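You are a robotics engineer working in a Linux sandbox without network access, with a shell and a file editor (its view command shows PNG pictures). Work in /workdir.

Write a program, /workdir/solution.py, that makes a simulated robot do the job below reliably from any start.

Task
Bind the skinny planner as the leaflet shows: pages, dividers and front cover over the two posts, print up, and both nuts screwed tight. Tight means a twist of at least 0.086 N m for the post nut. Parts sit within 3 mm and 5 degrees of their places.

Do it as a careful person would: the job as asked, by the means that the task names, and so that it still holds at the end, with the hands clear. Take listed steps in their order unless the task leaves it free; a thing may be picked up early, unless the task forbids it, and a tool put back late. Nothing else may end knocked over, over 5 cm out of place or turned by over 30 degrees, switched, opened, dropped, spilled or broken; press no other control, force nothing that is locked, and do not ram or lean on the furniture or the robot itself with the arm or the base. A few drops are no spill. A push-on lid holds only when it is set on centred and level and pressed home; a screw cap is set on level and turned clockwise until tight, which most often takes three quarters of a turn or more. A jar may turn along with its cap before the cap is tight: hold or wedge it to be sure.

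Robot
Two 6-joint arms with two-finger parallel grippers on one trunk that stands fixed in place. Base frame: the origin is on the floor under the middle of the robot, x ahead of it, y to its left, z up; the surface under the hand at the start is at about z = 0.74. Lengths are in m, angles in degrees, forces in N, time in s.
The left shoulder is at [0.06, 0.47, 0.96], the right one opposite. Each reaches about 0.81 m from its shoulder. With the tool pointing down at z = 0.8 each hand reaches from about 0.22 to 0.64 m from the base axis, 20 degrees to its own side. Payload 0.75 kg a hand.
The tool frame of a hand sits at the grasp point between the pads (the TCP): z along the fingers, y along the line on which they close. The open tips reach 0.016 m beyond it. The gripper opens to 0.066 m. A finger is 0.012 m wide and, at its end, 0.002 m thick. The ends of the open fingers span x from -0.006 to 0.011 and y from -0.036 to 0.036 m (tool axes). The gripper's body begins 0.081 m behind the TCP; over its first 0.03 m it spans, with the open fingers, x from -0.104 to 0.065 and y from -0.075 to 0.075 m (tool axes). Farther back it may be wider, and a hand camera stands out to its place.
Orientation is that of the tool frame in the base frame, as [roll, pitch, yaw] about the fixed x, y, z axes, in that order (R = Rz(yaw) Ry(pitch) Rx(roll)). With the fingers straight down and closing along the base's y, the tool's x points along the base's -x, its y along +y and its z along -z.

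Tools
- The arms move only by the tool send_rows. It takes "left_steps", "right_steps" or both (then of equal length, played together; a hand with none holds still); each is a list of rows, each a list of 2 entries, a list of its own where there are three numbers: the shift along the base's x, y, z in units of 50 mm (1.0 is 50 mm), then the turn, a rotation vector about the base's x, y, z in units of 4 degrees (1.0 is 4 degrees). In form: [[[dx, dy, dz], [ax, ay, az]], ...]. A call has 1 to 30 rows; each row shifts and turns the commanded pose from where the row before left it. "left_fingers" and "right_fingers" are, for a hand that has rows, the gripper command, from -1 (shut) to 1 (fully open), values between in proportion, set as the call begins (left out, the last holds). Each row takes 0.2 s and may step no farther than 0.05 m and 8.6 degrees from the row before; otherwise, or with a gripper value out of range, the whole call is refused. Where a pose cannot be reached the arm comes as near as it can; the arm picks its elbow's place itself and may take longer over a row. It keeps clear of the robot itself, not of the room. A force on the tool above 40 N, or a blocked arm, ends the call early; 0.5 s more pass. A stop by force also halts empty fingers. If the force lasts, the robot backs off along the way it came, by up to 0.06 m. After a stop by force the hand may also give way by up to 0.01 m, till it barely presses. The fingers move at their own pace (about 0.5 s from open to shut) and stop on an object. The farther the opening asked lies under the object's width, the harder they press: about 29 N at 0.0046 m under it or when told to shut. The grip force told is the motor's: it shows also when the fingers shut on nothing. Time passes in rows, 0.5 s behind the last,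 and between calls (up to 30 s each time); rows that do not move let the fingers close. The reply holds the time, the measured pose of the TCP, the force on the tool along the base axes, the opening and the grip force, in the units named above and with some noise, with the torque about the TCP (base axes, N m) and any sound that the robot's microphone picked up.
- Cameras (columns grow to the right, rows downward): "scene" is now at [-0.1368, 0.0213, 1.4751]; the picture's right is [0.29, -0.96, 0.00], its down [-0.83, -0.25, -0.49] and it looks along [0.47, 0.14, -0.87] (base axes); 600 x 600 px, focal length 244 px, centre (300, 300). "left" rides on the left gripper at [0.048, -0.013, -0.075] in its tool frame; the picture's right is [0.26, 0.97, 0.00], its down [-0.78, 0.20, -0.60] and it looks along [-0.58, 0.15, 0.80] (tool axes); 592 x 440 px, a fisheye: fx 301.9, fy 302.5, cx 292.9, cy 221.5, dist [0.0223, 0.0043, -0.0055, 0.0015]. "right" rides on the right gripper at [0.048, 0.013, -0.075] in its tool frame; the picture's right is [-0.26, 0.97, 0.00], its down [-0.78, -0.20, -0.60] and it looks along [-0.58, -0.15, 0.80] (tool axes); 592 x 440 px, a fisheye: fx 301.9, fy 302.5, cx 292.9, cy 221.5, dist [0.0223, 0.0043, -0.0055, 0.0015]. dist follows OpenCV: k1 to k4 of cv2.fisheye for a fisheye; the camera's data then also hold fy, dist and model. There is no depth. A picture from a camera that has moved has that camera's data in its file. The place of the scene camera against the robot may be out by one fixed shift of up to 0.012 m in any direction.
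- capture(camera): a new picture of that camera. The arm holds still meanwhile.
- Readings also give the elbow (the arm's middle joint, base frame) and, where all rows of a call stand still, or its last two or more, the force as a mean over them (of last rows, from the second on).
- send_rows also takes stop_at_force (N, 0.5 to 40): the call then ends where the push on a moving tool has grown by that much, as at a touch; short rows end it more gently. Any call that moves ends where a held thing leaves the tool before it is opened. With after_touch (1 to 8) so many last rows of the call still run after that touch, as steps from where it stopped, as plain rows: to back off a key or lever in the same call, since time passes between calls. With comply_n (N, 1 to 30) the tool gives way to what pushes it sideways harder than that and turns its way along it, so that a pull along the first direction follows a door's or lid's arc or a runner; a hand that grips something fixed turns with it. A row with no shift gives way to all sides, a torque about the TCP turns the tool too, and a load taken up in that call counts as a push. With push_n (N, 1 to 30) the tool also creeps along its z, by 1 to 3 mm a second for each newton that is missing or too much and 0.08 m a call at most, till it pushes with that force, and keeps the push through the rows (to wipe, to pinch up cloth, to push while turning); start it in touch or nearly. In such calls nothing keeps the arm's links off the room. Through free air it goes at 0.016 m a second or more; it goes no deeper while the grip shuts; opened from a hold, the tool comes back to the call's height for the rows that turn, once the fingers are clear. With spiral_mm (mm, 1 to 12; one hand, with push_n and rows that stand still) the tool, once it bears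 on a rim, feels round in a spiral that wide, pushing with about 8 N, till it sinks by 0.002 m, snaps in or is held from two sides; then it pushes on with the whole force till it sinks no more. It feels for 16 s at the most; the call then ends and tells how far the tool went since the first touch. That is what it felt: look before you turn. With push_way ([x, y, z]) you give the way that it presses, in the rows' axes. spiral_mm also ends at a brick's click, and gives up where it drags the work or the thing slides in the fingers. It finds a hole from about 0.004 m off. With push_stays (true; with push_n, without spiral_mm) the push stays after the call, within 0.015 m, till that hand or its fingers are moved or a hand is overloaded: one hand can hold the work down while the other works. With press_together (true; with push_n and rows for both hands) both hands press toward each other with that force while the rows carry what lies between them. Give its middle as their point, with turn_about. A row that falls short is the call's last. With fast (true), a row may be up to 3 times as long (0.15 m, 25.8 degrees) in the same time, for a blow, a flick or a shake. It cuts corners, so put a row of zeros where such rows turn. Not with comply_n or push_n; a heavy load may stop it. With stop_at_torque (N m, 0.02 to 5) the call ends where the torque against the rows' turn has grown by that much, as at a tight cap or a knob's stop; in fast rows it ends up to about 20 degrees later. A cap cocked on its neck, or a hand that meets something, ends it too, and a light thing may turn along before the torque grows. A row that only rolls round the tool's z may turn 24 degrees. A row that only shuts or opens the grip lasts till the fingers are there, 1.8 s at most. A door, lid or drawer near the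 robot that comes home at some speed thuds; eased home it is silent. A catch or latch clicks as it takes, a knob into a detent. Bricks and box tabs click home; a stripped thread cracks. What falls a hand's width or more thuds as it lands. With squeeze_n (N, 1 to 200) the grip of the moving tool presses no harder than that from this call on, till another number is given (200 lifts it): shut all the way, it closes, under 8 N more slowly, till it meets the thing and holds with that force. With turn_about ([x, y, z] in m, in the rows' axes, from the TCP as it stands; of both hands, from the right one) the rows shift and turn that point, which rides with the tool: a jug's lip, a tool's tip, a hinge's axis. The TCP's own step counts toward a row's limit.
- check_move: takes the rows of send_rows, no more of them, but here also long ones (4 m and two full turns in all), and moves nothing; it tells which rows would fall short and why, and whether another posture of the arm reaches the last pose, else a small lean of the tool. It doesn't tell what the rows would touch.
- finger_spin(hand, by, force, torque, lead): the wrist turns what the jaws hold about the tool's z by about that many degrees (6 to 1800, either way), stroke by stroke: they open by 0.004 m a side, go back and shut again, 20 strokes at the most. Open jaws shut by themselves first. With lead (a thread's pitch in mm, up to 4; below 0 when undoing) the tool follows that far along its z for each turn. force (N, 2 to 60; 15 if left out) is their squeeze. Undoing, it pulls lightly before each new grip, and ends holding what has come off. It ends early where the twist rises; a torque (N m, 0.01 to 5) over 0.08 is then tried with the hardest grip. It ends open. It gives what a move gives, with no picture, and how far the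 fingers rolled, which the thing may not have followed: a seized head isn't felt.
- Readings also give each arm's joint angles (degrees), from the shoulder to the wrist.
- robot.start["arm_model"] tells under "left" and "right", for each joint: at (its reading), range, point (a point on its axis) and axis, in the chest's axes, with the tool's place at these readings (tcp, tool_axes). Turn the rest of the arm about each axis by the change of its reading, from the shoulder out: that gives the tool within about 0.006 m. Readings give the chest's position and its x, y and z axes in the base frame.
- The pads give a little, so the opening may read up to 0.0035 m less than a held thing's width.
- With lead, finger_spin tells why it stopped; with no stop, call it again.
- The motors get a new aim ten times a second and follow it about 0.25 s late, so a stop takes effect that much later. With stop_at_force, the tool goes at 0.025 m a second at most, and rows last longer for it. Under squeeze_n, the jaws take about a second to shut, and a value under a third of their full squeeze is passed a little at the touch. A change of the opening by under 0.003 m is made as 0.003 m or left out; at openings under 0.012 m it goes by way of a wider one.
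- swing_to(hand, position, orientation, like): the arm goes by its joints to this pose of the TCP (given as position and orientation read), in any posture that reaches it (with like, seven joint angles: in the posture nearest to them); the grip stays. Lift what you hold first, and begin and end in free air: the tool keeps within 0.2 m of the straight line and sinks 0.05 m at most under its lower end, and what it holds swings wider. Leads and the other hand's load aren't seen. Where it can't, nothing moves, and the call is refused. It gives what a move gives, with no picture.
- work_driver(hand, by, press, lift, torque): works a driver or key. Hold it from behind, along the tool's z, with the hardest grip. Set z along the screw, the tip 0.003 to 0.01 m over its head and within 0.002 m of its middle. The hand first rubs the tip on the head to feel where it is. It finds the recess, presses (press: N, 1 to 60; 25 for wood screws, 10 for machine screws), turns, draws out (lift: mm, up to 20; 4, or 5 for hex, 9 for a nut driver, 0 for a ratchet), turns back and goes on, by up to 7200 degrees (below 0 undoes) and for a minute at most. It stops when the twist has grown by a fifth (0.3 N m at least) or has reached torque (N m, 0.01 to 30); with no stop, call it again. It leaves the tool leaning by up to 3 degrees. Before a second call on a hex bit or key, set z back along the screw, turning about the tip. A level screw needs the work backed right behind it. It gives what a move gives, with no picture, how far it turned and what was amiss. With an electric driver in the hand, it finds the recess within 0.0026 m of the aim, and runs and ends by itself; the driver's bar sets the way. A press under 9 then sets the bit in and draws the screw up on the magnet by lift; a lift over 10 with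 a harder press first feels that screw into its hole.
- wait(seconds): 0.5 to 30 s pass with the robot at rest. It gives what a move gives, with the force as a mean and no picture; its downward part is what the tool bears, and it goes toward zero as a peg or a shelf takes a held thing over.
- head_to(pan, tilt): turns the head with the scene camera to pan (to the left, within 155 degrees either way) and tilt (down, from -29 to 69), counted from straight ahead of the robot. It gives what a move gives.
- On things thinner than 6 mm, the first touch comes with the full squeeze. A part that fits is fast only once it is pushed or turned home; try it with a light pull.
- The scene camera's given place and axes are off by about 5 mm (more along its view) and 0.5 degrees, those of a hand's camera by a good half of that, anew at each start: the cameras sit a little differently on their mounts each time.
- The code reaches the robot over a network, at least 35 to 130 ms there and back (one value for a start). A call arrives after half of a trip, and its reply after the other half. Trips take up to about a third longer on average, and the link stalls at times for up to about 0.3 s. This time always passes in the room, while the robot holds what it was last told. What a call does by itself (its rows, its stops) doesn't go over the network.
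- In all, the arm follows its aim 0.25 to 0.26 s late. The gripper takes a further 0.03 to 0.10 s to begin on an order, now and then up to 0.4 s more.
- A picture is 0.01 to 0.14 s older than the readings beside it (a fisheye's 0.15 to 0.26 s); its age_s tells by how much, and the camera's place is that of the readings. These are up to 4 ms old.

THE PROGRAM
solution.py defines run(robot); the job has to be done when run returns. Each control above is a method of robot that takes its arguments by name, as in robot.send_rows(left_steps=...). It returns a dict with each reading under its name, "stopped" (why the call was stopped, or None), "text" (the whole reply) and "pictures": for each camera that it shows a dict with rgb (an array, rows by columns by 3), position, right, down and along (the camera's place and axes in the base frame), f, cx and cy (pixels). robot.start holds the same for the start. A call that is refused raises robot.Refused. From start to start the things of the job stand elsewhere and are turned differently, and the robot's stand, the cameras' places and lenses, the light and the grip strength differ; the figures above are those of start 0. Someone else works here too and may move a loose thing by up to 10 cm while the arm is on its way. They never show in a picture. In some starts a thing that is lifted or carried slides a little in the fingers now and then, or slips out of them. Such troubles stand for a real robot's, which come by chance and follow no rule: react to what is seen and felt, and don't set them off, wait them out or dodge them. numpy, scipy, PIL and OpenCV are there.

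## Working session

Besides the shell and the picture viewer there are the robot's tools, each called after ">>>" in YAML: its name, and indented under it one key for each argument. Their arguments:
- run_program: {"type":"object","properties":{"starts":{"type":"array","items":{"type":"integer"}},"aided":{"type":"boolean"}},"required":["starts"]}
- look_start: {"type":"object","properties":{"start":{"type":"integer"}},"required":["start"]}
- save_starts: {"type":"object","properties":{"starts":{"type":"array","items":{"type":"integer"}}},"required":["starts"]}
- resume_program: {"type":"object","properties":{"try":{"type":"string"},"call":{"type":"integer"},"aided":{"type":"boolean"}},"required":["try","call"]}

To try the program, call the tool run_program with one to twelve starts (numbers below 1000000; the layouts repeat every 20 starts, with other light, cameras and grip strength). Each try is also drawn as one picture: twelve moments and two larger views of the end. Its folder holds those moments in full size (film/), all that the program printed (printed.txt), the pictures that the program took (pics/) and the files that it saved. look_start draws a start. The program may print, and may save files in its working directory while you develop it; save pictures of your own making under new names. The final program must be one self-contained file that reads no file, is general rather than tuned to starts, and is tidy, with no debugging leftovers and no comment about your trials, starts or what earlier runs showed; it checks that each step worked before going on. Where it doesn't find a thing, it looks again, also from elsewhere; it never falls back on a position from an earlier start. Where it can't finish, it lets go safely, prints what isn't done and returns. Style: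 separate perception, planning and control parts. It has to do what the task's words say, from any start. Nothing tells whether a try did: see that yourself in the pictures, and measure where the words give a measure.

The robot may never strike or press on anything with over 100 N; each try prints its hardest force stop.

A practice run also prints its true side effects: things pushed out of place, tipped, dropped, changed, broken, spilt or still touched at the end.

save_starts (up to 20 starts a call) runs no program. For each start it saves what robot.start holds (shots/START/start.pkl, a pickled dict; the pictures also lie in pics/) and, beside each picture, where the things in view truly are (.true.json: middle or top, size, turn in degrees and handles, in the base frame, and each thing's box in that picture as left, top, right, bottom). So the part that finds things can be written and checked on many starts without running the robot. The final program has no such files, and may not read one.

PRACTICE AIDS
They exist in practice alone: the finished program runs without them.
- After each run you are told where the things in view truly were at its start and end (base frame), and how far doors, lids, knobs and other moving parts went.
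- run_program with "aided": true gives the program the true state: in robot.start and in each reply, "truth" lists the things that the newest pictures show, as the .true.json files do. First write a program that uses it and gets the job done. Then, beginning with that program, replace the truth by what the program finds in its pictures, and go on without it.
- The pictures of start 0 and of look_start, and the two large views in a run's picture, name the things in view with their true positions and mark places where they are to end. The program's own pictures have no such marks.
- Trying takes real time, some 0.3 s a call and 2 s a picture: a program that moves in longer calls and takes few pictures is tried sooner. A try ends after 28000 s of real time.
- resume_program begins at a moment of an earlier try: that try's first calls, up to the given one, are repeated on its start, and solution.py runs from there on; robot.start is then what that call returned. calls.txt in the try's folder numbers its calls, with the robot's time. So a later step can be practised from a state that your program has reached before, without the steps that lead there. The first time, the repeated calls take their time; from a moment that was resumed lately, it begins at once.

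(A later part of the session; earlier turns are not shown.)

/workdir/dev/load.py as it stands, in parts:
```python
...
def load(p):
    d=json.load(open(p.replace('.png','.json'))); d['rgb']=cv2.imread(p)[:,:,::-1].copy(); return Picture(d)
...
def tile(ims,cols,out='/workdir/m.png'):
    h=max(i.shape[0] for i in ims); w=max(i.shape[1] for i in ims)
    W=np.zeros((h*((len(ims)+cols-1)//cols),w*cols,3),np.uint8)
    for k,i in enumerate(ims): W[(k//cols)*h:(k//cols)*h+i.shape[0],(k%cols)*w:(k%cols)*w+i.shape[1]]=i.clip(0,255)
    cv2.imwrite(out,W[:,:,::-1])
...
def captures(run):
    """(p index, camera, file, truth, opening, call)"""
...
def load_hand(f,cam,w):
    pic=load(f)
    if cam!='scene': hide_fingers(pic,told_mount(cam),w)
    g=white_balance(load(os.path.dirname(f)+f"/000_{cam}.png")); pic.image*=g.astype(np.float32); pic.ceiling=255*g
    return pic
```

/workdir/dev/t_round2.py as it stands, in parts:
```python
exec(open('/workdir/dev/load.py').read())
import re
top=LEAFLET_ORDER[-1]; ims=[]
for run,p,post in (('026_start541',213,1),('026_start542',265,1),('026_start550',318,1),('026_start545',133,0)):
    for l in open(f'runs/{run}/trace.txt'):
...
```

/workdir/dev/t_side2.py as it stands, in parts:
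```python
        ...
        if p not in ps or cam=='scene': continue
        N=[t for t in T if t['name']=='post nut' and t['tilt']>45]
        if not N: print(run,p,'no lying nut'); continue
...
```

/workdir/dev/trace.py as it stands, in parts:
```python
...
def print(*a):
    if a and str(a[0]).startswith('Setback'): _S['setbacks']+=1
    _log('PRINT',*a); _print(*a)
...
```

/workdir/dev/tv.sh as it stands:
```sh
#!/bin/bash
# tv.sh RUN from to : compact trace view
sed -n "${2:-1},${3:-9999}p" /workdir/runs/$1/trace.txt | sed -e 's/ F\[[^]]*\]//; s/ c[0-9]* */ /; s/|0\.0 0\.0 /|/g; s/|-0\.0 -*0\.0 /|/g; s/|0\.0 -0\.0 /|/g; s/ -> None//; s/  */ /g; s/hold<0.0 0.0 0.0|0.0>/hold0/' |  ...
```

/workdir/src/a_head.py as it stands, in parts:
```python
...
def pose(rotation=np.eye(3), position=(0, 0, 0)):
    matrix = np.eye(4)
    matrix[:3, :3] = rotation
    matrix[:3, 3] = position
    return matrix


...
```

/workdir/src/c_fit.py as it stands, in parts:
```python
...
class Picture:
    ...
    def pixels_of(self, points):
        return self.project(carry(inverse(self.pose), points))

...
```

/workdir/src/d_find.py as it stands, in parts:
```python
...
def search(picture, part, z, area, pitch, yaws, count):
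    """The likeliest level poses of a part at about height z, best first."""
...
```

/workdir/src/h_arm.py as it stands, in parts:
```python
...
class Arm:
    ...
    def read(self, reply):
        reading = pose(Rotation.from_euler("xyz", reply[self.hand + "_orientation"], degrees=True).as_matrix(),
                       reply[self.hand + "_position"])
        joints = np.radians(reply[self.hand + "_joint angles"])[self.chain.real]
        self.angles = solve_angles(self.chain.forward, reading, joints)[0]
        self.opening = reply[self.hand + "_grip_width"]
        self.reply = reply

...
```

```bash
cd /workdir; for r in 541 542 545 547 556; do echo == $r; dev/tv.sh 026_start$r 1 99999 200 | sed -n '/MODE lay/,$p' | grep -o "p[0-9]* TRUE.*\|p[0-9]* . pick nut\|PRINT.*\|p[0-9]* = turn_nut [0-9/]* t[0-9.]* p[0-9]* [A-Za-z]* left [-0-9]*" | sed -e 's/ [a-oq-z][a-z]*([^)]*)//g' | grep -v "TRUE *$" | head -24; done
```

```text
== 541
p177 = pick nut
p178 TRUE postnut(287,-31,833|-69,t65)
p180 TRUE postnut(278,-28,754|86,t90)
p183 = pick nut
p184 TRUE postnut(369,-7,819|162,t31)
p186 TRUE postnut(369,-13,751|161,t0)
p189 = pick nut
p190 TRUE postnut(384,367,820|-63,t1)
p191 TRUE postnut(446,315,772|221,t0) postnut(384,367,820|-63,t1)
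p192 TRUE postnut(446,316,772|221,t0) postnut(391,369,830|-60,t5)
p192 = turn_nut 272/270 t0.060 p10 free left 1887
p193 TRUE strifron(41
p194 TRUE postnut(441,313,772|219,t0) postnut(375,344,776|30,t0)
p195 TRUE postnut(441,313,772|219,t0) postnut(375,344,776|30,t0)
p195 = turn_nut 333/334 t0.060 p12 free left 1556
p196 TRUE strifron(42
p197 TRUE postnut(444,312,772|219,t0) postnut(379,343,775|61,t0)
p198 TRUE postnut(444,312,772|219,t0) postnut(379,343,775|61,t0)
p198 = turn_nut 334/334 t0.060 p12 free left 1221
p199 TRUE postnut(442,313,772|219,t0) postnut(377,344,774|90,t0)
p199 = turn_nut 334/334 t0.060 p12 free left 887
p200 TRUE postnut(439,314,772|218,t0) postnut(375
p200 = turn_nut 334/334 t0.060 p12 free left 554
p201 TRUE strifron(42
== 542
p230 = pick nut
p231 TRUE postnut(254,-54,829|195,t66)
p233 TRUE postnut(255,-46,754|123,t90)
p238 = pick nut
p239 TRUE postnut(354,37,818|-43,t30)
p241 TRUE postnut(359,32,751|-44,t0)
p242 = pick nut
p243 TRUE postnut(322,300,819|46,t0)
p244 TRUE postnut(380,268,772|233,t0) postnut(322,300,819|46,t0)
p244 = turn_nut 272/270 t0.060 p10 free left 1887
p245 TRUE strifron(34
p246 TRUE postnut(376,255,772|218,t0) postnut(306,274,776|137,t0)
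p247 TRUE postnut(376,255,772|218,t0) postnut(306,274,776|137,t0)
p248 TRUE postnut(376,255,772|218,t0) postnut(306,274,776|137,t0)
p249 TRUE postnut(376,255,772|218,t0) postnut(306,274,776|137,t0)
p250 TRUE postnut(376,255,772|218,t0) postnut(306,274,776|137,t0)
p250 = turn_nut 334/334 t0.060 p12 free left 1568
p251 TRUE strifron(35
p251 = turn_nut 334/334 t0.060 p12 free left 1231
p252 TRUE strifron(34
p253 TRUE postnut(377,254,772|218,t0) postnut(308,273,774|194,t0)
p253 = turn_nut 335/334 t0.060 p12 free left 897
p254 TRUE postnut(377,251,772|217,t0) postnut(30
p255 TRUE postnut(377,251,772|217,t0) postnut(308,270,774|222,t0)
== 545
p212 = pick nut
p213 TRUE postnut(326,-55,824|77,t65)
p215 TRUE postnut(315,-64,753|-62,t90)
p218 = pick nut
p219 TRUE postnut(335,30,825|-79,t30)
p221 TRUE postnut(335,31,751|-74,t0)
p224 = pick nut
p225 TRUE postnut(527,329,816|102,t3)
p226 TRUE postnut(517,255,772|123,t0) postnut(527,329,816|102,t3)
p226 = turn_nut 270/270 t0.060 p10 free left 1889
p227 TRUE strifron(520,291,
p228 TRUE postnut(485,270,772|102,t0) postnut(523,331,776|191,t0)
p229 TRUE postnut(485,270,772|102,t0) postnut(523,331,776|191,t0)
p230 TRUE postnut(485,270,772|102,t0) postnut(523,331,776|191,t0)
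p231 TRUE postnut(485,270,772|102,t0) postnut(523,331,776|191,t0)
p232 TRUE postnut(485,270,772|102,t0) postnut(523,331,776|191,t0)
p232 = turn_nut 333/334 t0.060 p12 free left 1577
p233 TRUE strifron(521,290,
p234 TRUE postnut(483,275,772|93,t0) postnut(529,330,775|221,t0)
p235 TRUE postnut(483,275,772|93,t0) postnut(529,330,775|221,t0)
p236 TRUE postnut(483,275,772|93,t0) postnut(529,330,775|221,t0)
p237 TRUE postnut(483,275,772|93,t0) postnut(529,330,775|221,t0)
p238 TRUE postnut(483,275,772|93,t0) postnut(529,330,775|221,t0)
p238 = turn_nut 333/334 t0.060 p12 free left 1251
== 547
p152 = pick nut
p153 TRUE postnut(284,53,830|148,t65)
p155 TRUE postnut(281,45,754|152,t90)
PRINT Setback: the nut can't be found or reached.
p217 = pick nut
p218 TRUE postnut(274,55,817|55,t32)
p220 TRUE postnut(272,52,751|50,t0)
p220 = pick nut
p221 TRUE postnut(464,223,811|212,t3)
p222 TRUE postnut(419,228,772|-65,t0) postnut(464,223,811|212,t3)
p222 = turn_nut 270/270 t0.060 p10 free left 1889
p223 TRUE postnut(417,228,772|-65,t0) postnut(484,202,776|-60,t0)
p224 TRUE postnut(417,228,772|-65,t0) postnut(484,202,776|-60,t0)
p225 TRUE postnut(417,228,772|-65,t0) postnut(484,202,776|-60,t0)
p226 TRUE postnut(417,228,772|-65,t0) postnut(484,202,776|-60,t0)
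p227 TRUE postnut(417,228,772|-65,t0) postnut(484,202,776|-60,t0)
p227 = turn_nut 334/334 t0.060 p12 free left 1554
p228 TRUE postnut(416,228,772|-65,t0) postnut(483,201,775|-33,t0)
p229 TRUE postnut(416,228,772|-65,t0) postnut(483,201,775|-33,t0)
p229 = turn_nut 333/334 t0.060 p12 free left 1220
p230 TRUE postnut(414,228,772|-64,t0) postnut(481,203,774|-5,t0)
p231 TRUE postnut(414,228,772|-64,t0) postnut(481,203,774|-5,t0)
p232 TRUE postnut(414,228,772|-64,t0) postnut(481,203,774|-5,t0)
p233 TRUE postnut(414,228,772|-64,t0) postnut(481,203,774|-5,t0)
== 556
```

```bash
cd /workdir; cat > dev/t_ends.py <<'E'
exec(open('/workdir/dev/load.py').read())
ims=[]
for run,ps in (('026_start550',(275,276,287,288,290,293,296)),('026_start541',(176,177,188,189,191,194,195))):
    C={c[0]:c for c in captures(run)}
    for p in ps:
        _,cam,f,T,w,_=C[p]; pic=load_hand(f,cam,w)
        N=[t for t in T if t['name']=='post nut']
        im=cv2.imread(f)[:,:,::-1]
        if not N: ims.append(np.zeros((200,200,3))); continue
        t=min(N,key=lambda t:np.linalg.norm(np.subtract(t['centre'],pic.pose[:3,3])))
        key=[k for k in t if 'box' in k or 'pix' in k][0]; l,tp,r,b=t[key]; cx,cy=int((l+r)/2),int((tp+b)/2)
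        c=cv2.getRectSubPix(np.ascontiguousarray(im),(70,70),(cx,cy)); c=cv2.resize(c,(200,200),interpolation=cv2.INTER_CUBIC); cv2.putText(c,'%d t%d'%(p,t['tilt']),(3,14),0,.5,(255,0,0)); ims.append(c)
tile(ims,7)
E
python dev/t_ends.py; dev/tv.sh 026_start556 1 99999 260 | sed -n '/fit_nut 0/,$p' | grep "TRUE\|pick\|PRINT\|set_on\|wiggle\|NOTE\|MODE\|turn_nut.*/270\|> fit_nut" | sed -e 's/ [a-oq-z][a-z]*([^)]*)//g' | grep -v "TRUE *$" | cut -c1-210 | awk '{k=$0; sub(/^ *[0-9.]+ p[0-9]+ */,"",k); if(k!=last)print; last=k}' | head -60
```

```text
 528.9 p89 > fit_nut 0
 549.1 p91 = pick nut leg 0.3 left hold<1.5 0.0 0.0|0.0> <305.2 384.0 756.0|-30.0>-><447.8 183.8 785.0|97.5> last toolT<307.2 380.8 818.3|-0.1 0.1 -30.1> w13.9 gripT<1.1 0.0 7.5|0.0> 
 554.5 p92 TRUE postnut(441,233,807|234,t1)
 571.5 p92 = set_on left T<448.6 183.2 790.4|97.5> err [ 0.9 -1.4 3.4 -0.3 -0.4 0.2] 
 574.3 p92 = wiggle left z793.4 
 577.0 p93 TRUE postnut(440,229,828|233,t2)
 591.4 p94 = set_on left T<448.3 182.7 792.4|97.5> err [-0.3 -0.5 1. -0.1 -0.2 0.2] 
 594.1 p94 = wiggle left z793.5 
 596.9 p95 TRUE postnut(441,227,812|233,t2)
 608.4 p96 = set_on left T<449.0 182.5 794.0|97.5> err [-0.7 0. -0.6 -0.2 0.1 0.3] 
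 611.2 p96 = wiggle left z793.4 
 623.3 p96 = turn_nut 269/270 t0.060 p10 free left 1890 z793.4 w13.9 T0.09 -> z791.8 w13.9 F[-3.6 3.1 7.8] T0.07
 635.3 p97 TRUE postnut(441,193,774|-75,t90)
 640.7 p101 PRINT Setback: the nut didn't stay on its post.
 645.3 p101 > fit_nut 0
 662.8 p102 = pick nut leg 0.2 left hold<1.5 0.0 0.0|0.0> <283.0 -40.2 756.0|-60.0>-><449.2 182.5 785.0|97.5> last toolT<282.1 -40.8 815.8|-0.2 0.7 -59.3> w14.0 gripT<1.8 0.0 8.6|0.0> 
 669.5 p103 TRUE postnut(437,227,815|-38,t1)
 703.2 p103 = set_on left T<448.9 182.7 791.4|97.4> err [ 0.1 -0.2 1.4 0. 0.1 0.2] 
 706.0 p103 = wiggle left z789.4 
 715.9 p103 = turn_nut 269/270 t0.060 p10 free left 1890 z789.4 w13.9 T0.11 -> z788.4 w13.9 F[-5.9 3.1 8.6] T0.12
 728.0 p104 TRUE postnut(463,210,774|129,t90) postnut(443,185,776|54,t0)
 735.1 p106 TRUE postnut(453,204,773|136,t90) postnut(441,185,776|57,t0)
 741.6 p107 TRUE postnut(449,202,774|131,t90) postnut(441,185,776|57,t0)
 763.3 p109 TRUE postnut(258,311,748|226,t90) postnut(442,186,775|83,t0)
 791.1 p112 TRUE postnut(258,311,748|226,t90) postnut(444,1
 813.6 p113 TRUE postnut(258,311,748|226,t90) postnut(441,1
 831.3 p114 TRUE postnut(258,311,748|226,t90) postnut(441,188,774|142,t0)
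 851.3 p116 TRUE postnut(258,311,748|226,t90) postnut(441,189,773|171,t0)
 873.0 p118 TRUE postnut(258,311,748|226,t90) postnut(447,1
 890.2 p119 TRUE postnut(258,311,748|226,t90) postnut(445,189,772|61,t0)
 911.6 p121 TRUE postnut(258,311,748|226,t90) postnut(443,1
 932.2 p122 TRUE postnut(258,311,748|226,t90) postnut(442,190,772|-49,t0)
 953.9 p123 TRUE postnut(258,311,748|226,t90) postnut(440,1
 953.9 p124 TRUE postnut(258,311,748|226,t90) postnut(440,195,772|256,t0)
 978.2 p126 TRUE postnut(258,311,748|226,t90) postnut(439,195,772|204,t0)
 998.6 p128 TRUE postnut(258,311,748|226,t90) postnut(439,197,772|151,t0)
1020.8 p129 TRUE postnut(258,311,748|226,t90) postnut(438,195,772
1020.8 p130 TRUE postnut(258,311,748|226,t90) postnut(438,195,772|99,t0)
1043.1 p132 TRUE postnut(258,311,748|226,t90) postnut(437,194,772|93,t0)
1074.1 p136 TRUE postnut(258,311,748|226,t90) postnut(433,199,772|
1074.1 p137 TRUE postnut(258,311,748|226,t90) postnut(433,199,772|63,t0)
1100.0 p139 TRUE postnut(258,311,748|226,t90) postnut(429,202,772|42,t0)
1117.1 p141 TRUE postnut(258,311,748|226,t90) postnut(430,199,771|45,t0)
1123.6 p142 TRUE postnut(258,311,748|226,t90) postnut(430,199,772|46,t0)
1141.3 p143 TRUE postnut(258,311,748|226,t90) postnut(427,202,772|41,t0)
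1165.2 p145 TRUE postnut(258,311,748|226,t90) postnut(427,202,772|43,t0)
1190.7 p147 TRUE postnut(258,311,748|226,t90) postnut(425,204,772|41,t0)
1218.6 p150 TRUE postnut(258,311,748|226,t90) postnut(424,203,771|
1222.3 p151 TRUE postnut(258,311,748|226,t90) postnut(424,203,772|39,t0)
1239.8 p153 TRUE postnut(258,311,748|226,t90) postnut(423,201,771|41,t0)
1243.4 p154 TRUE postnut(258,311,748|226,t90) postnut(423,201,772|41,t0)
1261.6 p155 TRUE postnut(258,311,748|226,t90) postnut(421,201,771|39,t0)
1265.3 p156 TRUE postnut(258,311,748|226,t90) postnut(421,201,772|39,t0)
1283.0 p157 TRUE postnut(258,311,748|226,t90) postnut(421,203,771|40,t0)
1289.5 p159 TRUE postnut(258,311,748|226,t90) postnut(421,203,772|40,t0)
1311.3 p160 TRUE postnut(258,311,748|226,t90) postnut(418,207,772|
1311.3 p161 TRUE postnut(258,311,748|226,t90) postnut(418,207,772|22,t0)
1336.7 p164 TRUE postnut(258,311,748|226,t90) postnut(416,213,772|
1340.4 p165 TRUE postnut(258,311,748|226,t90) postnut(416,213,772|20,t0)
1362.1 p167 TRUE postnut(258,311,748|226,t90) postnut(415,217,772|Traceback (most recent call last):
  File "/workdir/dev/t_ends.py", line 11, in <module>
    key=[k for k in t if 'box' in k or 'pix' in k][0]; l,tp,r,b=t[key]; cx,cy=int((l+r)/2),int((tp+b)/2)
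        ~~~~~~~~~~~~~~~~~~~~~~~~~~~~~~~~~~~~~~~~~~^^^
IndexError: list index out of range
```

View /workdir/m.png

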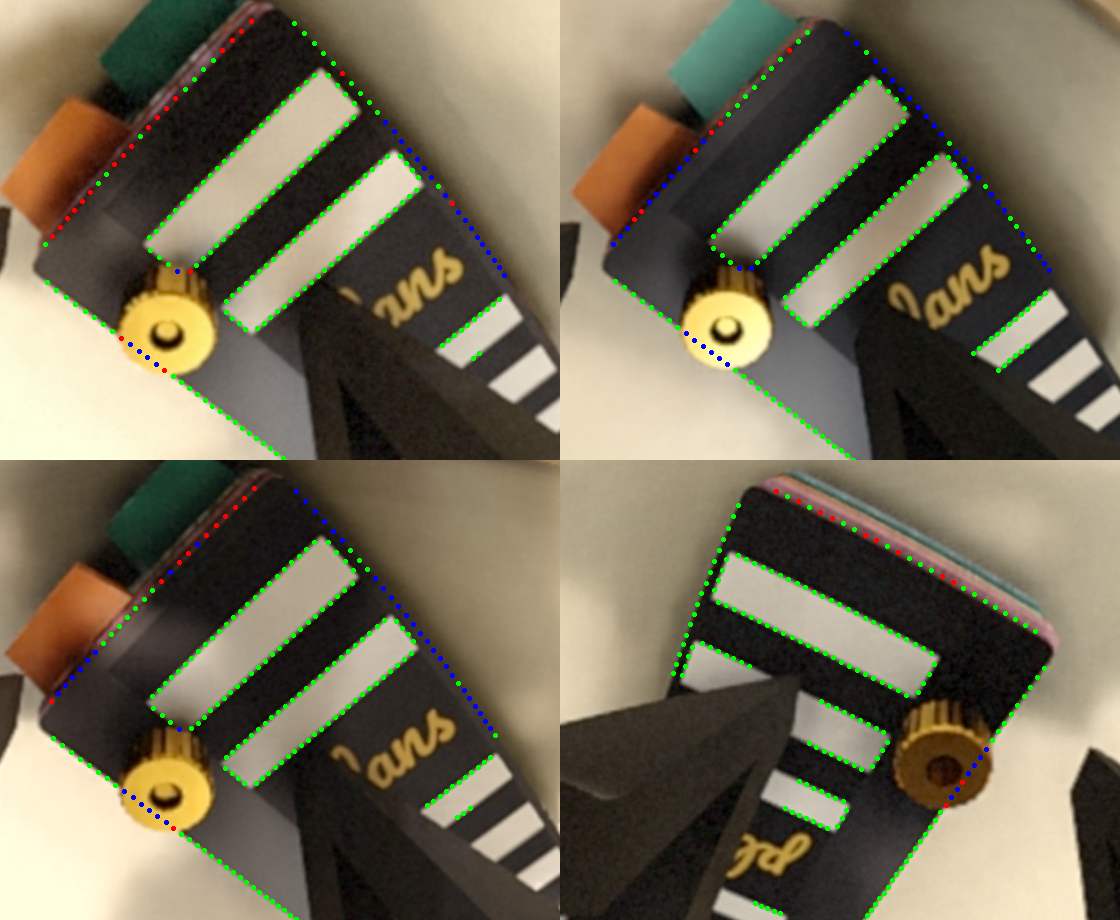

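```bash
cd /workdir; dev/tv.sh 026_start556 1 99999 260 | sed -n '/fit_nut 0/,/turn_nut/p' | grep -v "sight_stack\|TRUE back" | cut -c1-200 | tail -n 22; python - <<'E'
import re
s=open('dev/t_ends.py').read()
s=s.replace("key=[k for k in t if 'box' in k or 'pix' in k][0]; l,tp,r,b=t[key]; cx,cy=int((l+r)/2),int((tp+b)/2)","""u=pic.pixels_of(np.array(t['centre'])[None]+[0,0,.005])[0]; R,_,B=np.moveaxis(im.astype(float)+10,-1,0); m=cv2.GaussianBlur(np.log(R/B),(0,0),8); yy,xx=np.mgrid[:440,:592]; m[np.hypot(xx-u[0],yy-u[1])>55]=-9; cy,cx=map(int,np.unravel_index(m.argmax(),m.shape))""")
s=s.replace("('026_start541',(176,177,188,189,191,194,195))","('026_start541',(176,177,188,189,191,194,195)),('026_start556',(91,92,93,94,95,96,103))")
open('dev/t_ends.py','w').write(s)
E
python dev/t_ends.py
```

```text
 596.9 p95 TRUE postnut(441,227,812|233,t2)
 596.9 p96 = sight_held nut <445.0 225.4 816.6|0.0 0.1 97.6> -> fit 0.87 <444.6 226.2 814.9|0.0 0.1 97.6> 
 596.9 p96 = look_with_load -> . toolT<445.3 224.8 825.9|0.0 0.1 97.6> w13.9 gripT<-1.5 -0.6 11.0|-0.0> 
 596.9 p96 = sight_posts <447.3 224.6 775.0|117.8> -> fit 0.52 <447.1 224.4 775.0|117.8> 
 608.4 p96 = set_on left T<449.0 182.5 794.0|97.5> err [-0.7 0. -0.6 -0.2 0.1 0.3] 
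 611.2 p96 = wiggle left z793.4 
 623.3 p96 = turn_nut 269/270 t0.060 p10 free left 1890 z793.4 w13.9 T0.09 -> z791.8 w13.9 F[-3.6 3.1 7.8] T0.07
 645.3 p101 > fit_nut 0
 645.3 p101 > make_room 
 645.3 p101 > has_nut 0
 645.3 p101 = has_nut -> False 
 645.3 p101 = choose_leg nut <285.5 -47.5 756.0|0.0> <449.2 182.5 785.0|97.5> [] False -> leg 0.2 left hold<1.5 0.0 0.0|0.0> <285.5 -47.5 756.0|-60.0>-><449.2 182.5 785.0|97.5> last 
 652.3 p102 = sight_nuts <285.5 -47.5 756.0|-60.0> 0.11 -> [<283.3 -40.6 754.6|-60.0>] 
 662.8 p102 = pick nut leg 0.2 left hold<1.5 0.0 0.0|0.0> <283.0 -40.2 756.0|-60.0>-><449.2 182.5 785.0|97.5> last toolT<282.1 -40.8 815.8|-0.2 0.7 -59.3> w14.0 gripT<1.8 0.0 8.6|0.0> 
 662.8 p102 > set_nut 0
 669.5 p103 TRUE postnut(437,227,815|-38,t1)
 669.5 p103 = sight_held nut <442.2 223.4 818.9|-0.8 0.5 97.4> -> fit 0.78 <441.7 224.8 819.0|-0.8 0.5 97.4> 
 669.5 p103 = look_with_load -> . toolT<441.8 225.2 827.4|-0.8 0.5 97.4> w13.9 gripT<0.4 -0.2 8.4|0.0> 
 669.5 p103 = sight_posts <448.7 223.2 775.0|117.7> -> fit 0.56 <448.3 222.7 775.0|117.7> 
 703.2 p103 = set_on left T<448.9 182.7 791.4|97.4> err [ 0.1 -0.2 1.4 0. 0.1 0.2] 
 706.0 p103 = wiggle left z789.4 
 715.9 p103 = turn_nut 269/270 t0.060 p10 free left 1890 z789.4 w13.9 T0.11 -> z788.4 w13.9 F[-5.9 3.1 8.6] T0.12
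```

View /workdir/m.png

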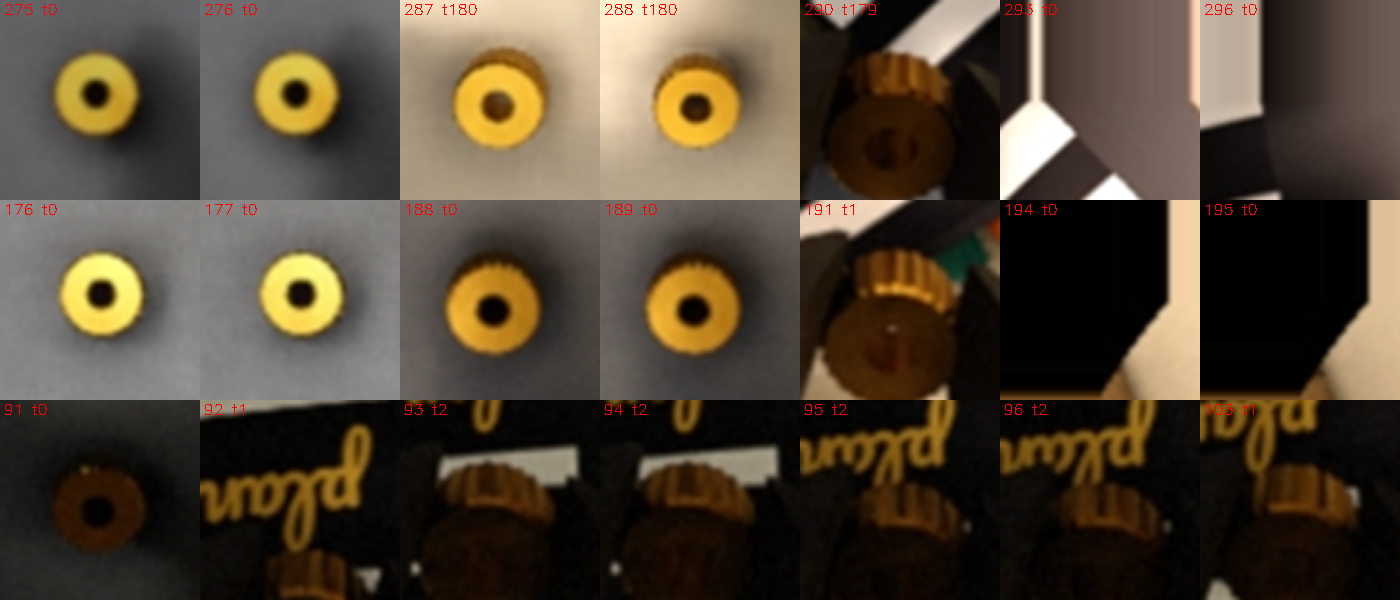

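```bash
cd /workdir; dev/tv.sh 026_start556 1 99999 260 | sed -n '/fit_nut 0/,/turn_nut/p' | grep "sight_held\|look_with\|sight_posts\|sight_stack\|set_on" | head -14 | cut -c1-170; sed -n '/NUT_FACE\|^NUT\|def nut_\|def post_edges\|def circle_edges/,+6p' src/b_edges.py | head -90; grep -h "sight_held nut" runs/02[2-6]*/trace.txt | sed -e 's/.*-> //' | awk '{print $1=="fit"?int($2*20)/20:"None"}' | sort | uniq -c
```

```text
 554.5 p92 = sight_held nut <445.4 229.1 812.2|1.0 -0.9 97.6> -> fit 0.59 <444.9 230.1 812.3|1.0 -0.9 97.6> 
 554.5 p92 = look_with_load -> . toolT<445.4 230.1 819.7|1.0 -0.9 97.6> w13.9 gripT<0.0 -0.3 7.4|-0.0> 
 554.5 p92 = sight_stack front cover <447.1 224.2 767.0|118.1> -> fit 0.98 <447.4 224.3 766.9|-0.0 -0.1 118.1> 
 554.5 p92 = sight_posts <447.4 224.3 775.0|118.1> -> fit 0.56 <447.6 223.5 775.0|118.1> 
 571.5 p92 = set_on left T<448.6 183.2 790.4|97.5> err [ 0.9 -1.4 3.4 -0.3 -0.4 0.2] 
 577.0 p94 = sight_held nut <444.8 226.4 834.6|-0.6 -0.5 97.6> -> fit 0.89 <444.8 227.0 832.6|-0.6 -0.5 97.6> 
 577.0 p94 = look_with_load -> . toolT<445.0 226.4 842.0|-0.6 -0.5 97.6> w13.9 gripT<-0.6 -0.2 9.4|-0.0> 
 577.0 p94 = sight_stack front cover <447.4 224.3 767.0|118.1> -> fit 0.99 <447.5 224.2 766.8|0.0 -0.2 118.0> 
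 577.0 p94 = sight_posts <447.6 224.1 775.0|118.0> -> fit 0.56 <447.3 223.7 775.0|118.0> 
 591.4 p94 = set_on left T<448.3 182.7 792.4|97.5> err [-0.3 -0.5 1. -0.1 -0.2 0.2] 
 596.9 p96 = sight_held nut <445.0 225.4 816.6|0.0 0.1 97.6> -> fit 0.87 <444.6 226.2 814.9|0.0 0.1 97.6> 
 596.9 p96 = look_with_load -> . toolT<445.3 224.8 825.9|0.0 0.1 97.6> w13.9 gripT<-1.5 -0.6 11.0|-0.0> 
 596.9 p96 = sight_stack front cover <447.6 224.1 767.0|118.0> -> fit 0.97 <447.3 224.6 766.9|-0.0 -0.1 117.8> 
 596.9 p96 = sight_posts <447.3 224.6 775.0|117.8> -> fit 0.52 <447.1 224.4 775.0|117.8> 
def circle_edges(x, y, radius, polarity=0, count=16, wall=0.0):
    """Edges round a flat circle that is given in millimetres."""
    return np.array([[(x + radius * np.cos(a)) * MM, (y + radius * np.sin(a)) * MM, 0,
                      -np.sin(a), np.cos(a), 0, np.cos(a), np.sin(a), 0, polarity, wall]
                     for a in (np.arange(count) + 0.5) * 2 * np.pi / count])


NUT = Part("nut", 10 * MM, [], circle_edges(0, 0, 7.3, count=60, wall=10 * MM), 14.6 * MM, 14.6 * MM)
NUT_BORE = circle_edges(0, 0, 2.75, polarity=-1)
NUT_FACE = np.vstack([circle_edges(0, 0, 7.2, count=40), circle_edges(0, 0, 2.75, -1, 20)])
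NUT_FLIPS = [shift(z=-NUT.thickness / 2) @ pose(turn(np.pi * axis)) @ shift(z=NUT.thickness / 2)
             for axis in np.eye(4, 3)]
NUT_SEAT_Z = 0.777
THREAD_ANGLE, THREAD_LENGTH = 6 * 360 * DEG, 4.2 * MM
def post_edges(post, eye):
    """The outline of a post's chamfered top as seen from `eye`, in a frame level with that top."""
    radius, top_radius, chamfer = 2.55, 1.6, 1.8
    away = (post - eye)[:2] / eye[2]
    bearing = np.arctan2(away[1], away[0])
    edges = []
    for angle in bearing + np.linspace(-80, 80, 13) * DEG:
def nut_side_edges(eye):
    """The outline of a nut as seen from `eye`, which is off to its side."""
    radius, height, bearing = NUT.width / 2 / MM, NUT.thickness / MM, np.arctan2(eye[1], eye[0])
    edges = [line_edges(out * radius, out * radius - [0, 0, height], out, 1, trim=1, pitch=0.7)
             for out in (turn([0, 0, bearing + side * np.pi / 2])[:, 0] for side in (1, -1))]
    for z, way in ((0, 1), (-height, -1)):
        face_shows = (eye[2] - z * MM) * way > 0
      1 0.3
      3 0.35
      1 0.4
      1 0.45
      2 0.55
      1 0.6
      1 0.65
      3 0.7
      9 0.75
      5 0.8
     15 0.85
     26 0.9
     12 0.95
     26 1
     17 None
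```

```bash
cd /workdir; cat > dev/t_held.py <<'E'
exec(open('/workdir/dev/load.py').read())
ims=[]
for run,ps in (('026_start556',(92,94,96,103)),('026_start541',(191,)),('026_start550',(290,))):
    C={c[0]:c for c in captures(run)}
    for p in ps:
        _,cam,f,T,w,_=C[p]
        im=cv2.imread(f)[:,:,::-1][120:270,200:380]
        ims.append(cv2.resize((255*(im/255)**.45),None,fx=2.5,fy=2.5,interpolation=cv2.INTER_CUBIC))
tile(ims,3)
E
python dev/t_held.py
```

```text
(no output)
```

View /workdir/m.png

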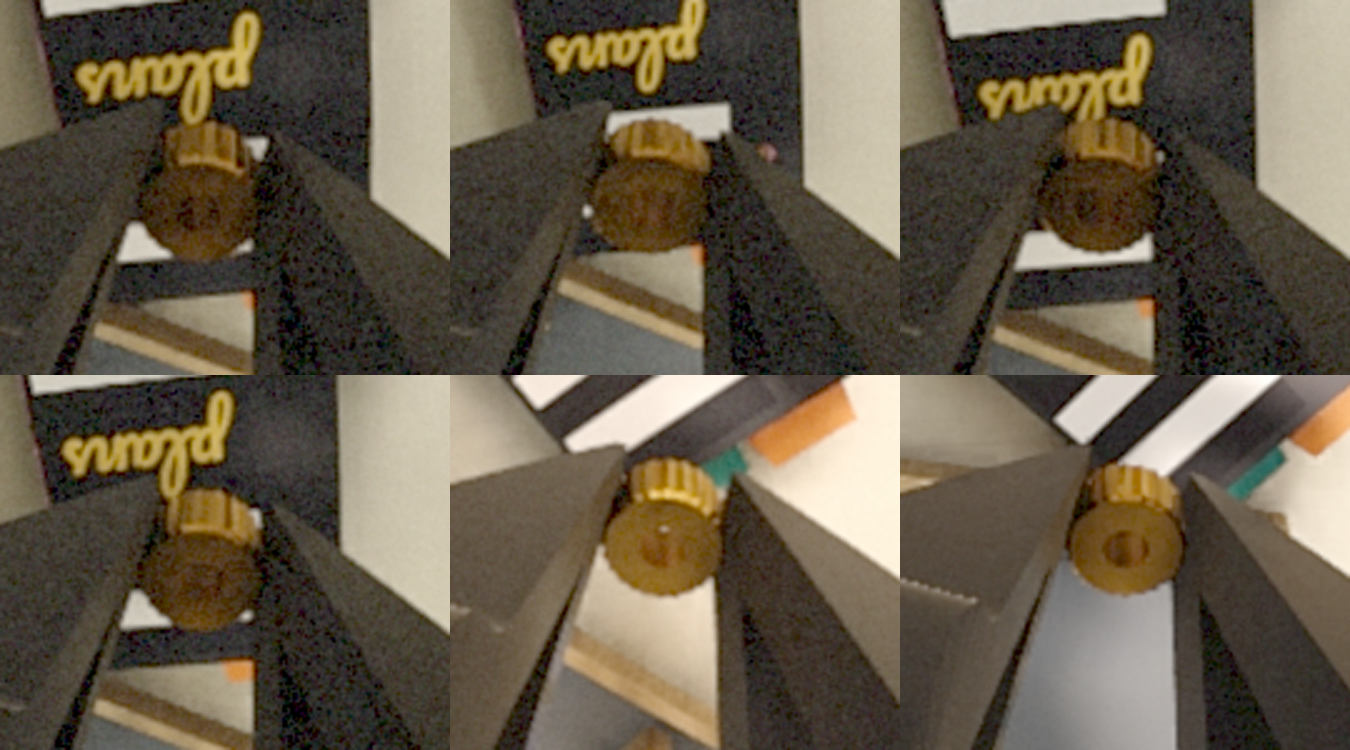

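```bash
cd /workdir; cat > dev/t_setnut.py <<'E'
import re,glob,sys
for d in sorted(sum([glob.glob('/workdir/runs/%s*/trace.txt'%p) for p in sys.argv[1:]],[])):
    out=None; tz=None
    for l in open(d):
        m=re.search(r'= pick nut .*gripT<(\S+) (\S+) ([-\d.]+)',l)
        if m: pick=(float(m[1]),float(m[3]))
        if '> set_nut' in l: out='%s pick x%.1f z%.1f'%(d.split('/')[-2].replace('_start','/'),*pick); n=0
        if out is None: continue
        for m in re.finditer(r'postnut\((\d+),(-?\d+),(8\d\d|79\d)\|-?\d+,t(\d+)',l): tz=int(m[3]); tt=m[4]
        m=re.search(r'sight_held nut .*-> (fit (\S+)|None)',l)
        if m: sup=m[2]
        m=re.search(r'look_with_load .*toolT<\S+ \S+ ([\d.]+).*gripT<(\S+) (\S+) ([-\d.]+)',l)
        if m: out+=' | s%s x%s z%s'%(sup,m[2],m[4]); gz=float(m[4])
        m=re.search(r'sight_posts .*fit (\S+)',l)
        if m: out+=' P'+m[1]
        m=re.search(r'set_on .*T<\S+ \S+ ([\d.]+).*err \[ *(\S+) +(\S+) +(\S+)',l)
        if m: out+=' ->%.1f'%(float(m[1])+float(m[4])-781); n+=1
        m=re.search(r'wiggle .*z([\d.]+)',l)
        if m: out+='w%.1f'%(float(m[1])-781)
        if '= turn_nut' in l or '! set_nut' in l: print(out+(' FAIL' if '!' in l else '')); out=None
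E
python dev/t_setnut.py 021 022 023 026 > /tmp/sn.txt; wc -l /tmp/sn.txt; grep -c "|.*|" /tmp/sn.txt; grep "|.*|" /tmp/sn.txt | cut -c1-330; echo; grep -v "|.*|" /tmp/sn.txt | python -c "
import sys,re,numpy as np
R=[]
for l in sys.stdin:
    m=re.search(r'pick x(\S+) z(\S+) \| s(\S+) x(\S+) z(\S+) P(\S+) ->([-\d.]+)(w(\S+))?',l)
    if not m: print('??',l); continue
    R.append([float(m[2]),float(m[5]),float(m[9] or m[7]),m[9] is not None])
    if abs(float(m[2])-float(m[5]))>1: print(l.strip())
R=np.array(R); print(len(R),'contact-pick',np.percentile(R[:,2]-R[:,0],[0,5,25,50,75,95,100]),'contact-vision',np.percentile(R[:,2]-R[:,1],[0,5,25,50,75,95,100]),R[:,3].mean())
"
```

```text
77 /tmp/sn.txt
14
021/8 pick x1.4 z7.9 | s0.94 x-0.0 z7.6 P0.48 | s1.00 x-0.0 z7.5 P0.40 | s0.86 x0.1 z7.5 P0.44 ->11.9w8.6
022/203 pick x1.1 z7.8 | s1.00 x-0.5 z7.4 P0.80 ->9.7w9.3 | s0.92 x-0.7 z7.4 P0.72 ->6.5
022/210 pick x0.9 z7.6 | s0.97 x-0.5 z7.5 P0.40 | s0.94 x-0.7 z7.6 P0.40 | s0.94 x-0.8 z7.7 P0.32 ->7.2
022/318 pick x2.3 z8.8 | s0.92 x2.0 z8.6 P0.60 ->10.6w10.6 | s0.89 x1.6 z8.6 P0.76 ->7.7
022/9 pick x0.8 z7.9 | s0.91 x-0.8 z7.7 P0.60 ->10.4w10.6 | s0.80 x-0.8 z7.6 P0.60 ->9.8w7.3
023/214 pick x0.5 z7.3 | sNone x0.5 z7.3 P0.68 ->9.5w9.2 | sNone x0.5 z7.3 P0.44 | sNone x0.5 z7.3 P0.56 ->9.5w9.2 | sNone x0.5 z7.3 P0.60 ->9.3w6.1
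023/411 pick x1.3 z7.8 | s0.92 x-0.5 z9.5 P0.48 | s0.97 x-0.4 z9.4 P0.64 ->8.1
023/413 pick x0.9 z8.2 | s0.86 x-0.9 z8.0 P0.72 ->11.2w11.1 | s0.82 x-1.2 z8.1 P0.64 ->10.3w7.9
026/540 pick x2.5 z11.4 | sNone x2.5 z11.4 P0.80 ->14.2w14.3 | sNone x2.5 z11.4 P0.48 | sNone x2.5 z11.4 P0.56 ->14.2w14.4 | sNone x2.5 z11.4 P0.68 ->14.2w14.3 | sNone x2.5 z11.4 P0.56 ->14.4w14.1 | sNone x2.5 z11.4 P0.72 ->14.2w14.1 | sNone x2.5 z11.4 P0.68 ->14.3w14.3 FAIL
026/541 pick x0.6 z7.5 | s1.00 x0.4 z7.7 P0.68 ->10.4w9.7 | s1.00 x-0.2 z7.9 P0.84 ->7.0
026/543 pick x1.3 z8.9 | s0.37 x0.8 z8.8 P0.88 ->11.1w11.2 | s0.66 x0.0 z8.7 P0.84 ->11.2w11.2 | s0.94 x0.0 z8.7 P0.68 ->11.4w11.1 | s0.59 x-0.9 z10.5 P0.68 ->11.2
026/550 pick x0.7 z7.2 | s0.97 x0.2 z7.1 P0.68 ->9.4w9.5 | s0.94 x0.2 z7.2 P0.68 ->6.0
026/553 pick x1.8 z7.3 | s0.75 x0.9 z9.4 | s0.94 x0.8 z9.4 P0.80 ->10.9w10.7
026/556 pick x1.1 z7.5 | s0.59 x0.0 z7.4 P0.56 ->12.8w12.4 | s0.89 x-0.6 z9.4 P0.56 ->12.4w12.5 | s0.87 x-1.5 z11.0 P0.52 ->12.4w12.4

021/311 pick x2.4 z7.8 | s0.86 x0.8 z9.6 P0.64 ->10.2w7.6
021/313 pick x2.4 z7.8 | s0.97 x1.1 z9.7 P0.68 ->9.2
021/316 pick x1.4 z7.8 | s0.86 x0.0 z9.5 P0.76 ->9.3
022/210 pick x0.8 z7.5 | s0.95 x-0.7 z9.2 P1.00 ->8.5
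?? 022/210 pick x1.8 z8.6 FAIL

022/217 pick x1.5 z7.9 | s0.77 x1.0 z9.7 P0.64 ->8.8
022/219 pick x1.6 z8.4 | s0.77 x-0.2 z10.1 P0.64 ->9.5
022/301 pick x0.7 z10.7 | s0.86 x-0.9 z12.5 P0.88 ->11.8
?? 022/318 pick x0.7 z7.5 FAIL

022/7 pick x1.4 z7.7 | s0.97 x-0.2 z9.5 P0.76 ->7.9
022/7 pick x1.8 z7.8 | s1.00 x0.7 z9.7 P0.56 ->12.4w9.5
023/200 pick x1.4 z11.6 | s0.85 x0.4 z13.3 P0.72 ->14.3w12.0
023/210 pick x1.3 z7.7 | s0.94 x-0.3 z9.3 P1.00 ->8.3
023/219 pick x0.6 z7.4 | s0.80 x-0.9 z9.2 P0.56 ->8.1
023/404 pick x1.9 z8.3 | s1.00 x0.2 z10.1 P0.88 ->8.7
023/412 pick x1.3 z7.6 | s0.95 x0.1 z9.5 P0.52 ->8.2
023/417 pick x1.0 z7.7 | s0.35 x0.7 z11.7 P0.68 ->11.5
026/540 pick x1.3 z11.0 | s0.77 x0.0 z12.6 P0.64 ->13.7w11.3
026/541 pick x2.1 z7.7 | s0.91 x1.2 z9.5 P1.00 ->8.4
026/547 pick x1.9 z8.2 | s0.94 x0.3 z10.0 P0.96 ->10.1
026/553 pick x1.7 z8.0 | s0.91 x0.5 z9.9 P0.92 ->10.6
61 contact-pick [-1.2 -0.8 -0.3  0.2  0.7  1.9  3.8] contact-vision [-2.  -1.3 -0.7 -0.3  0.1  0.9  1.7] 0.18032786885245902
```

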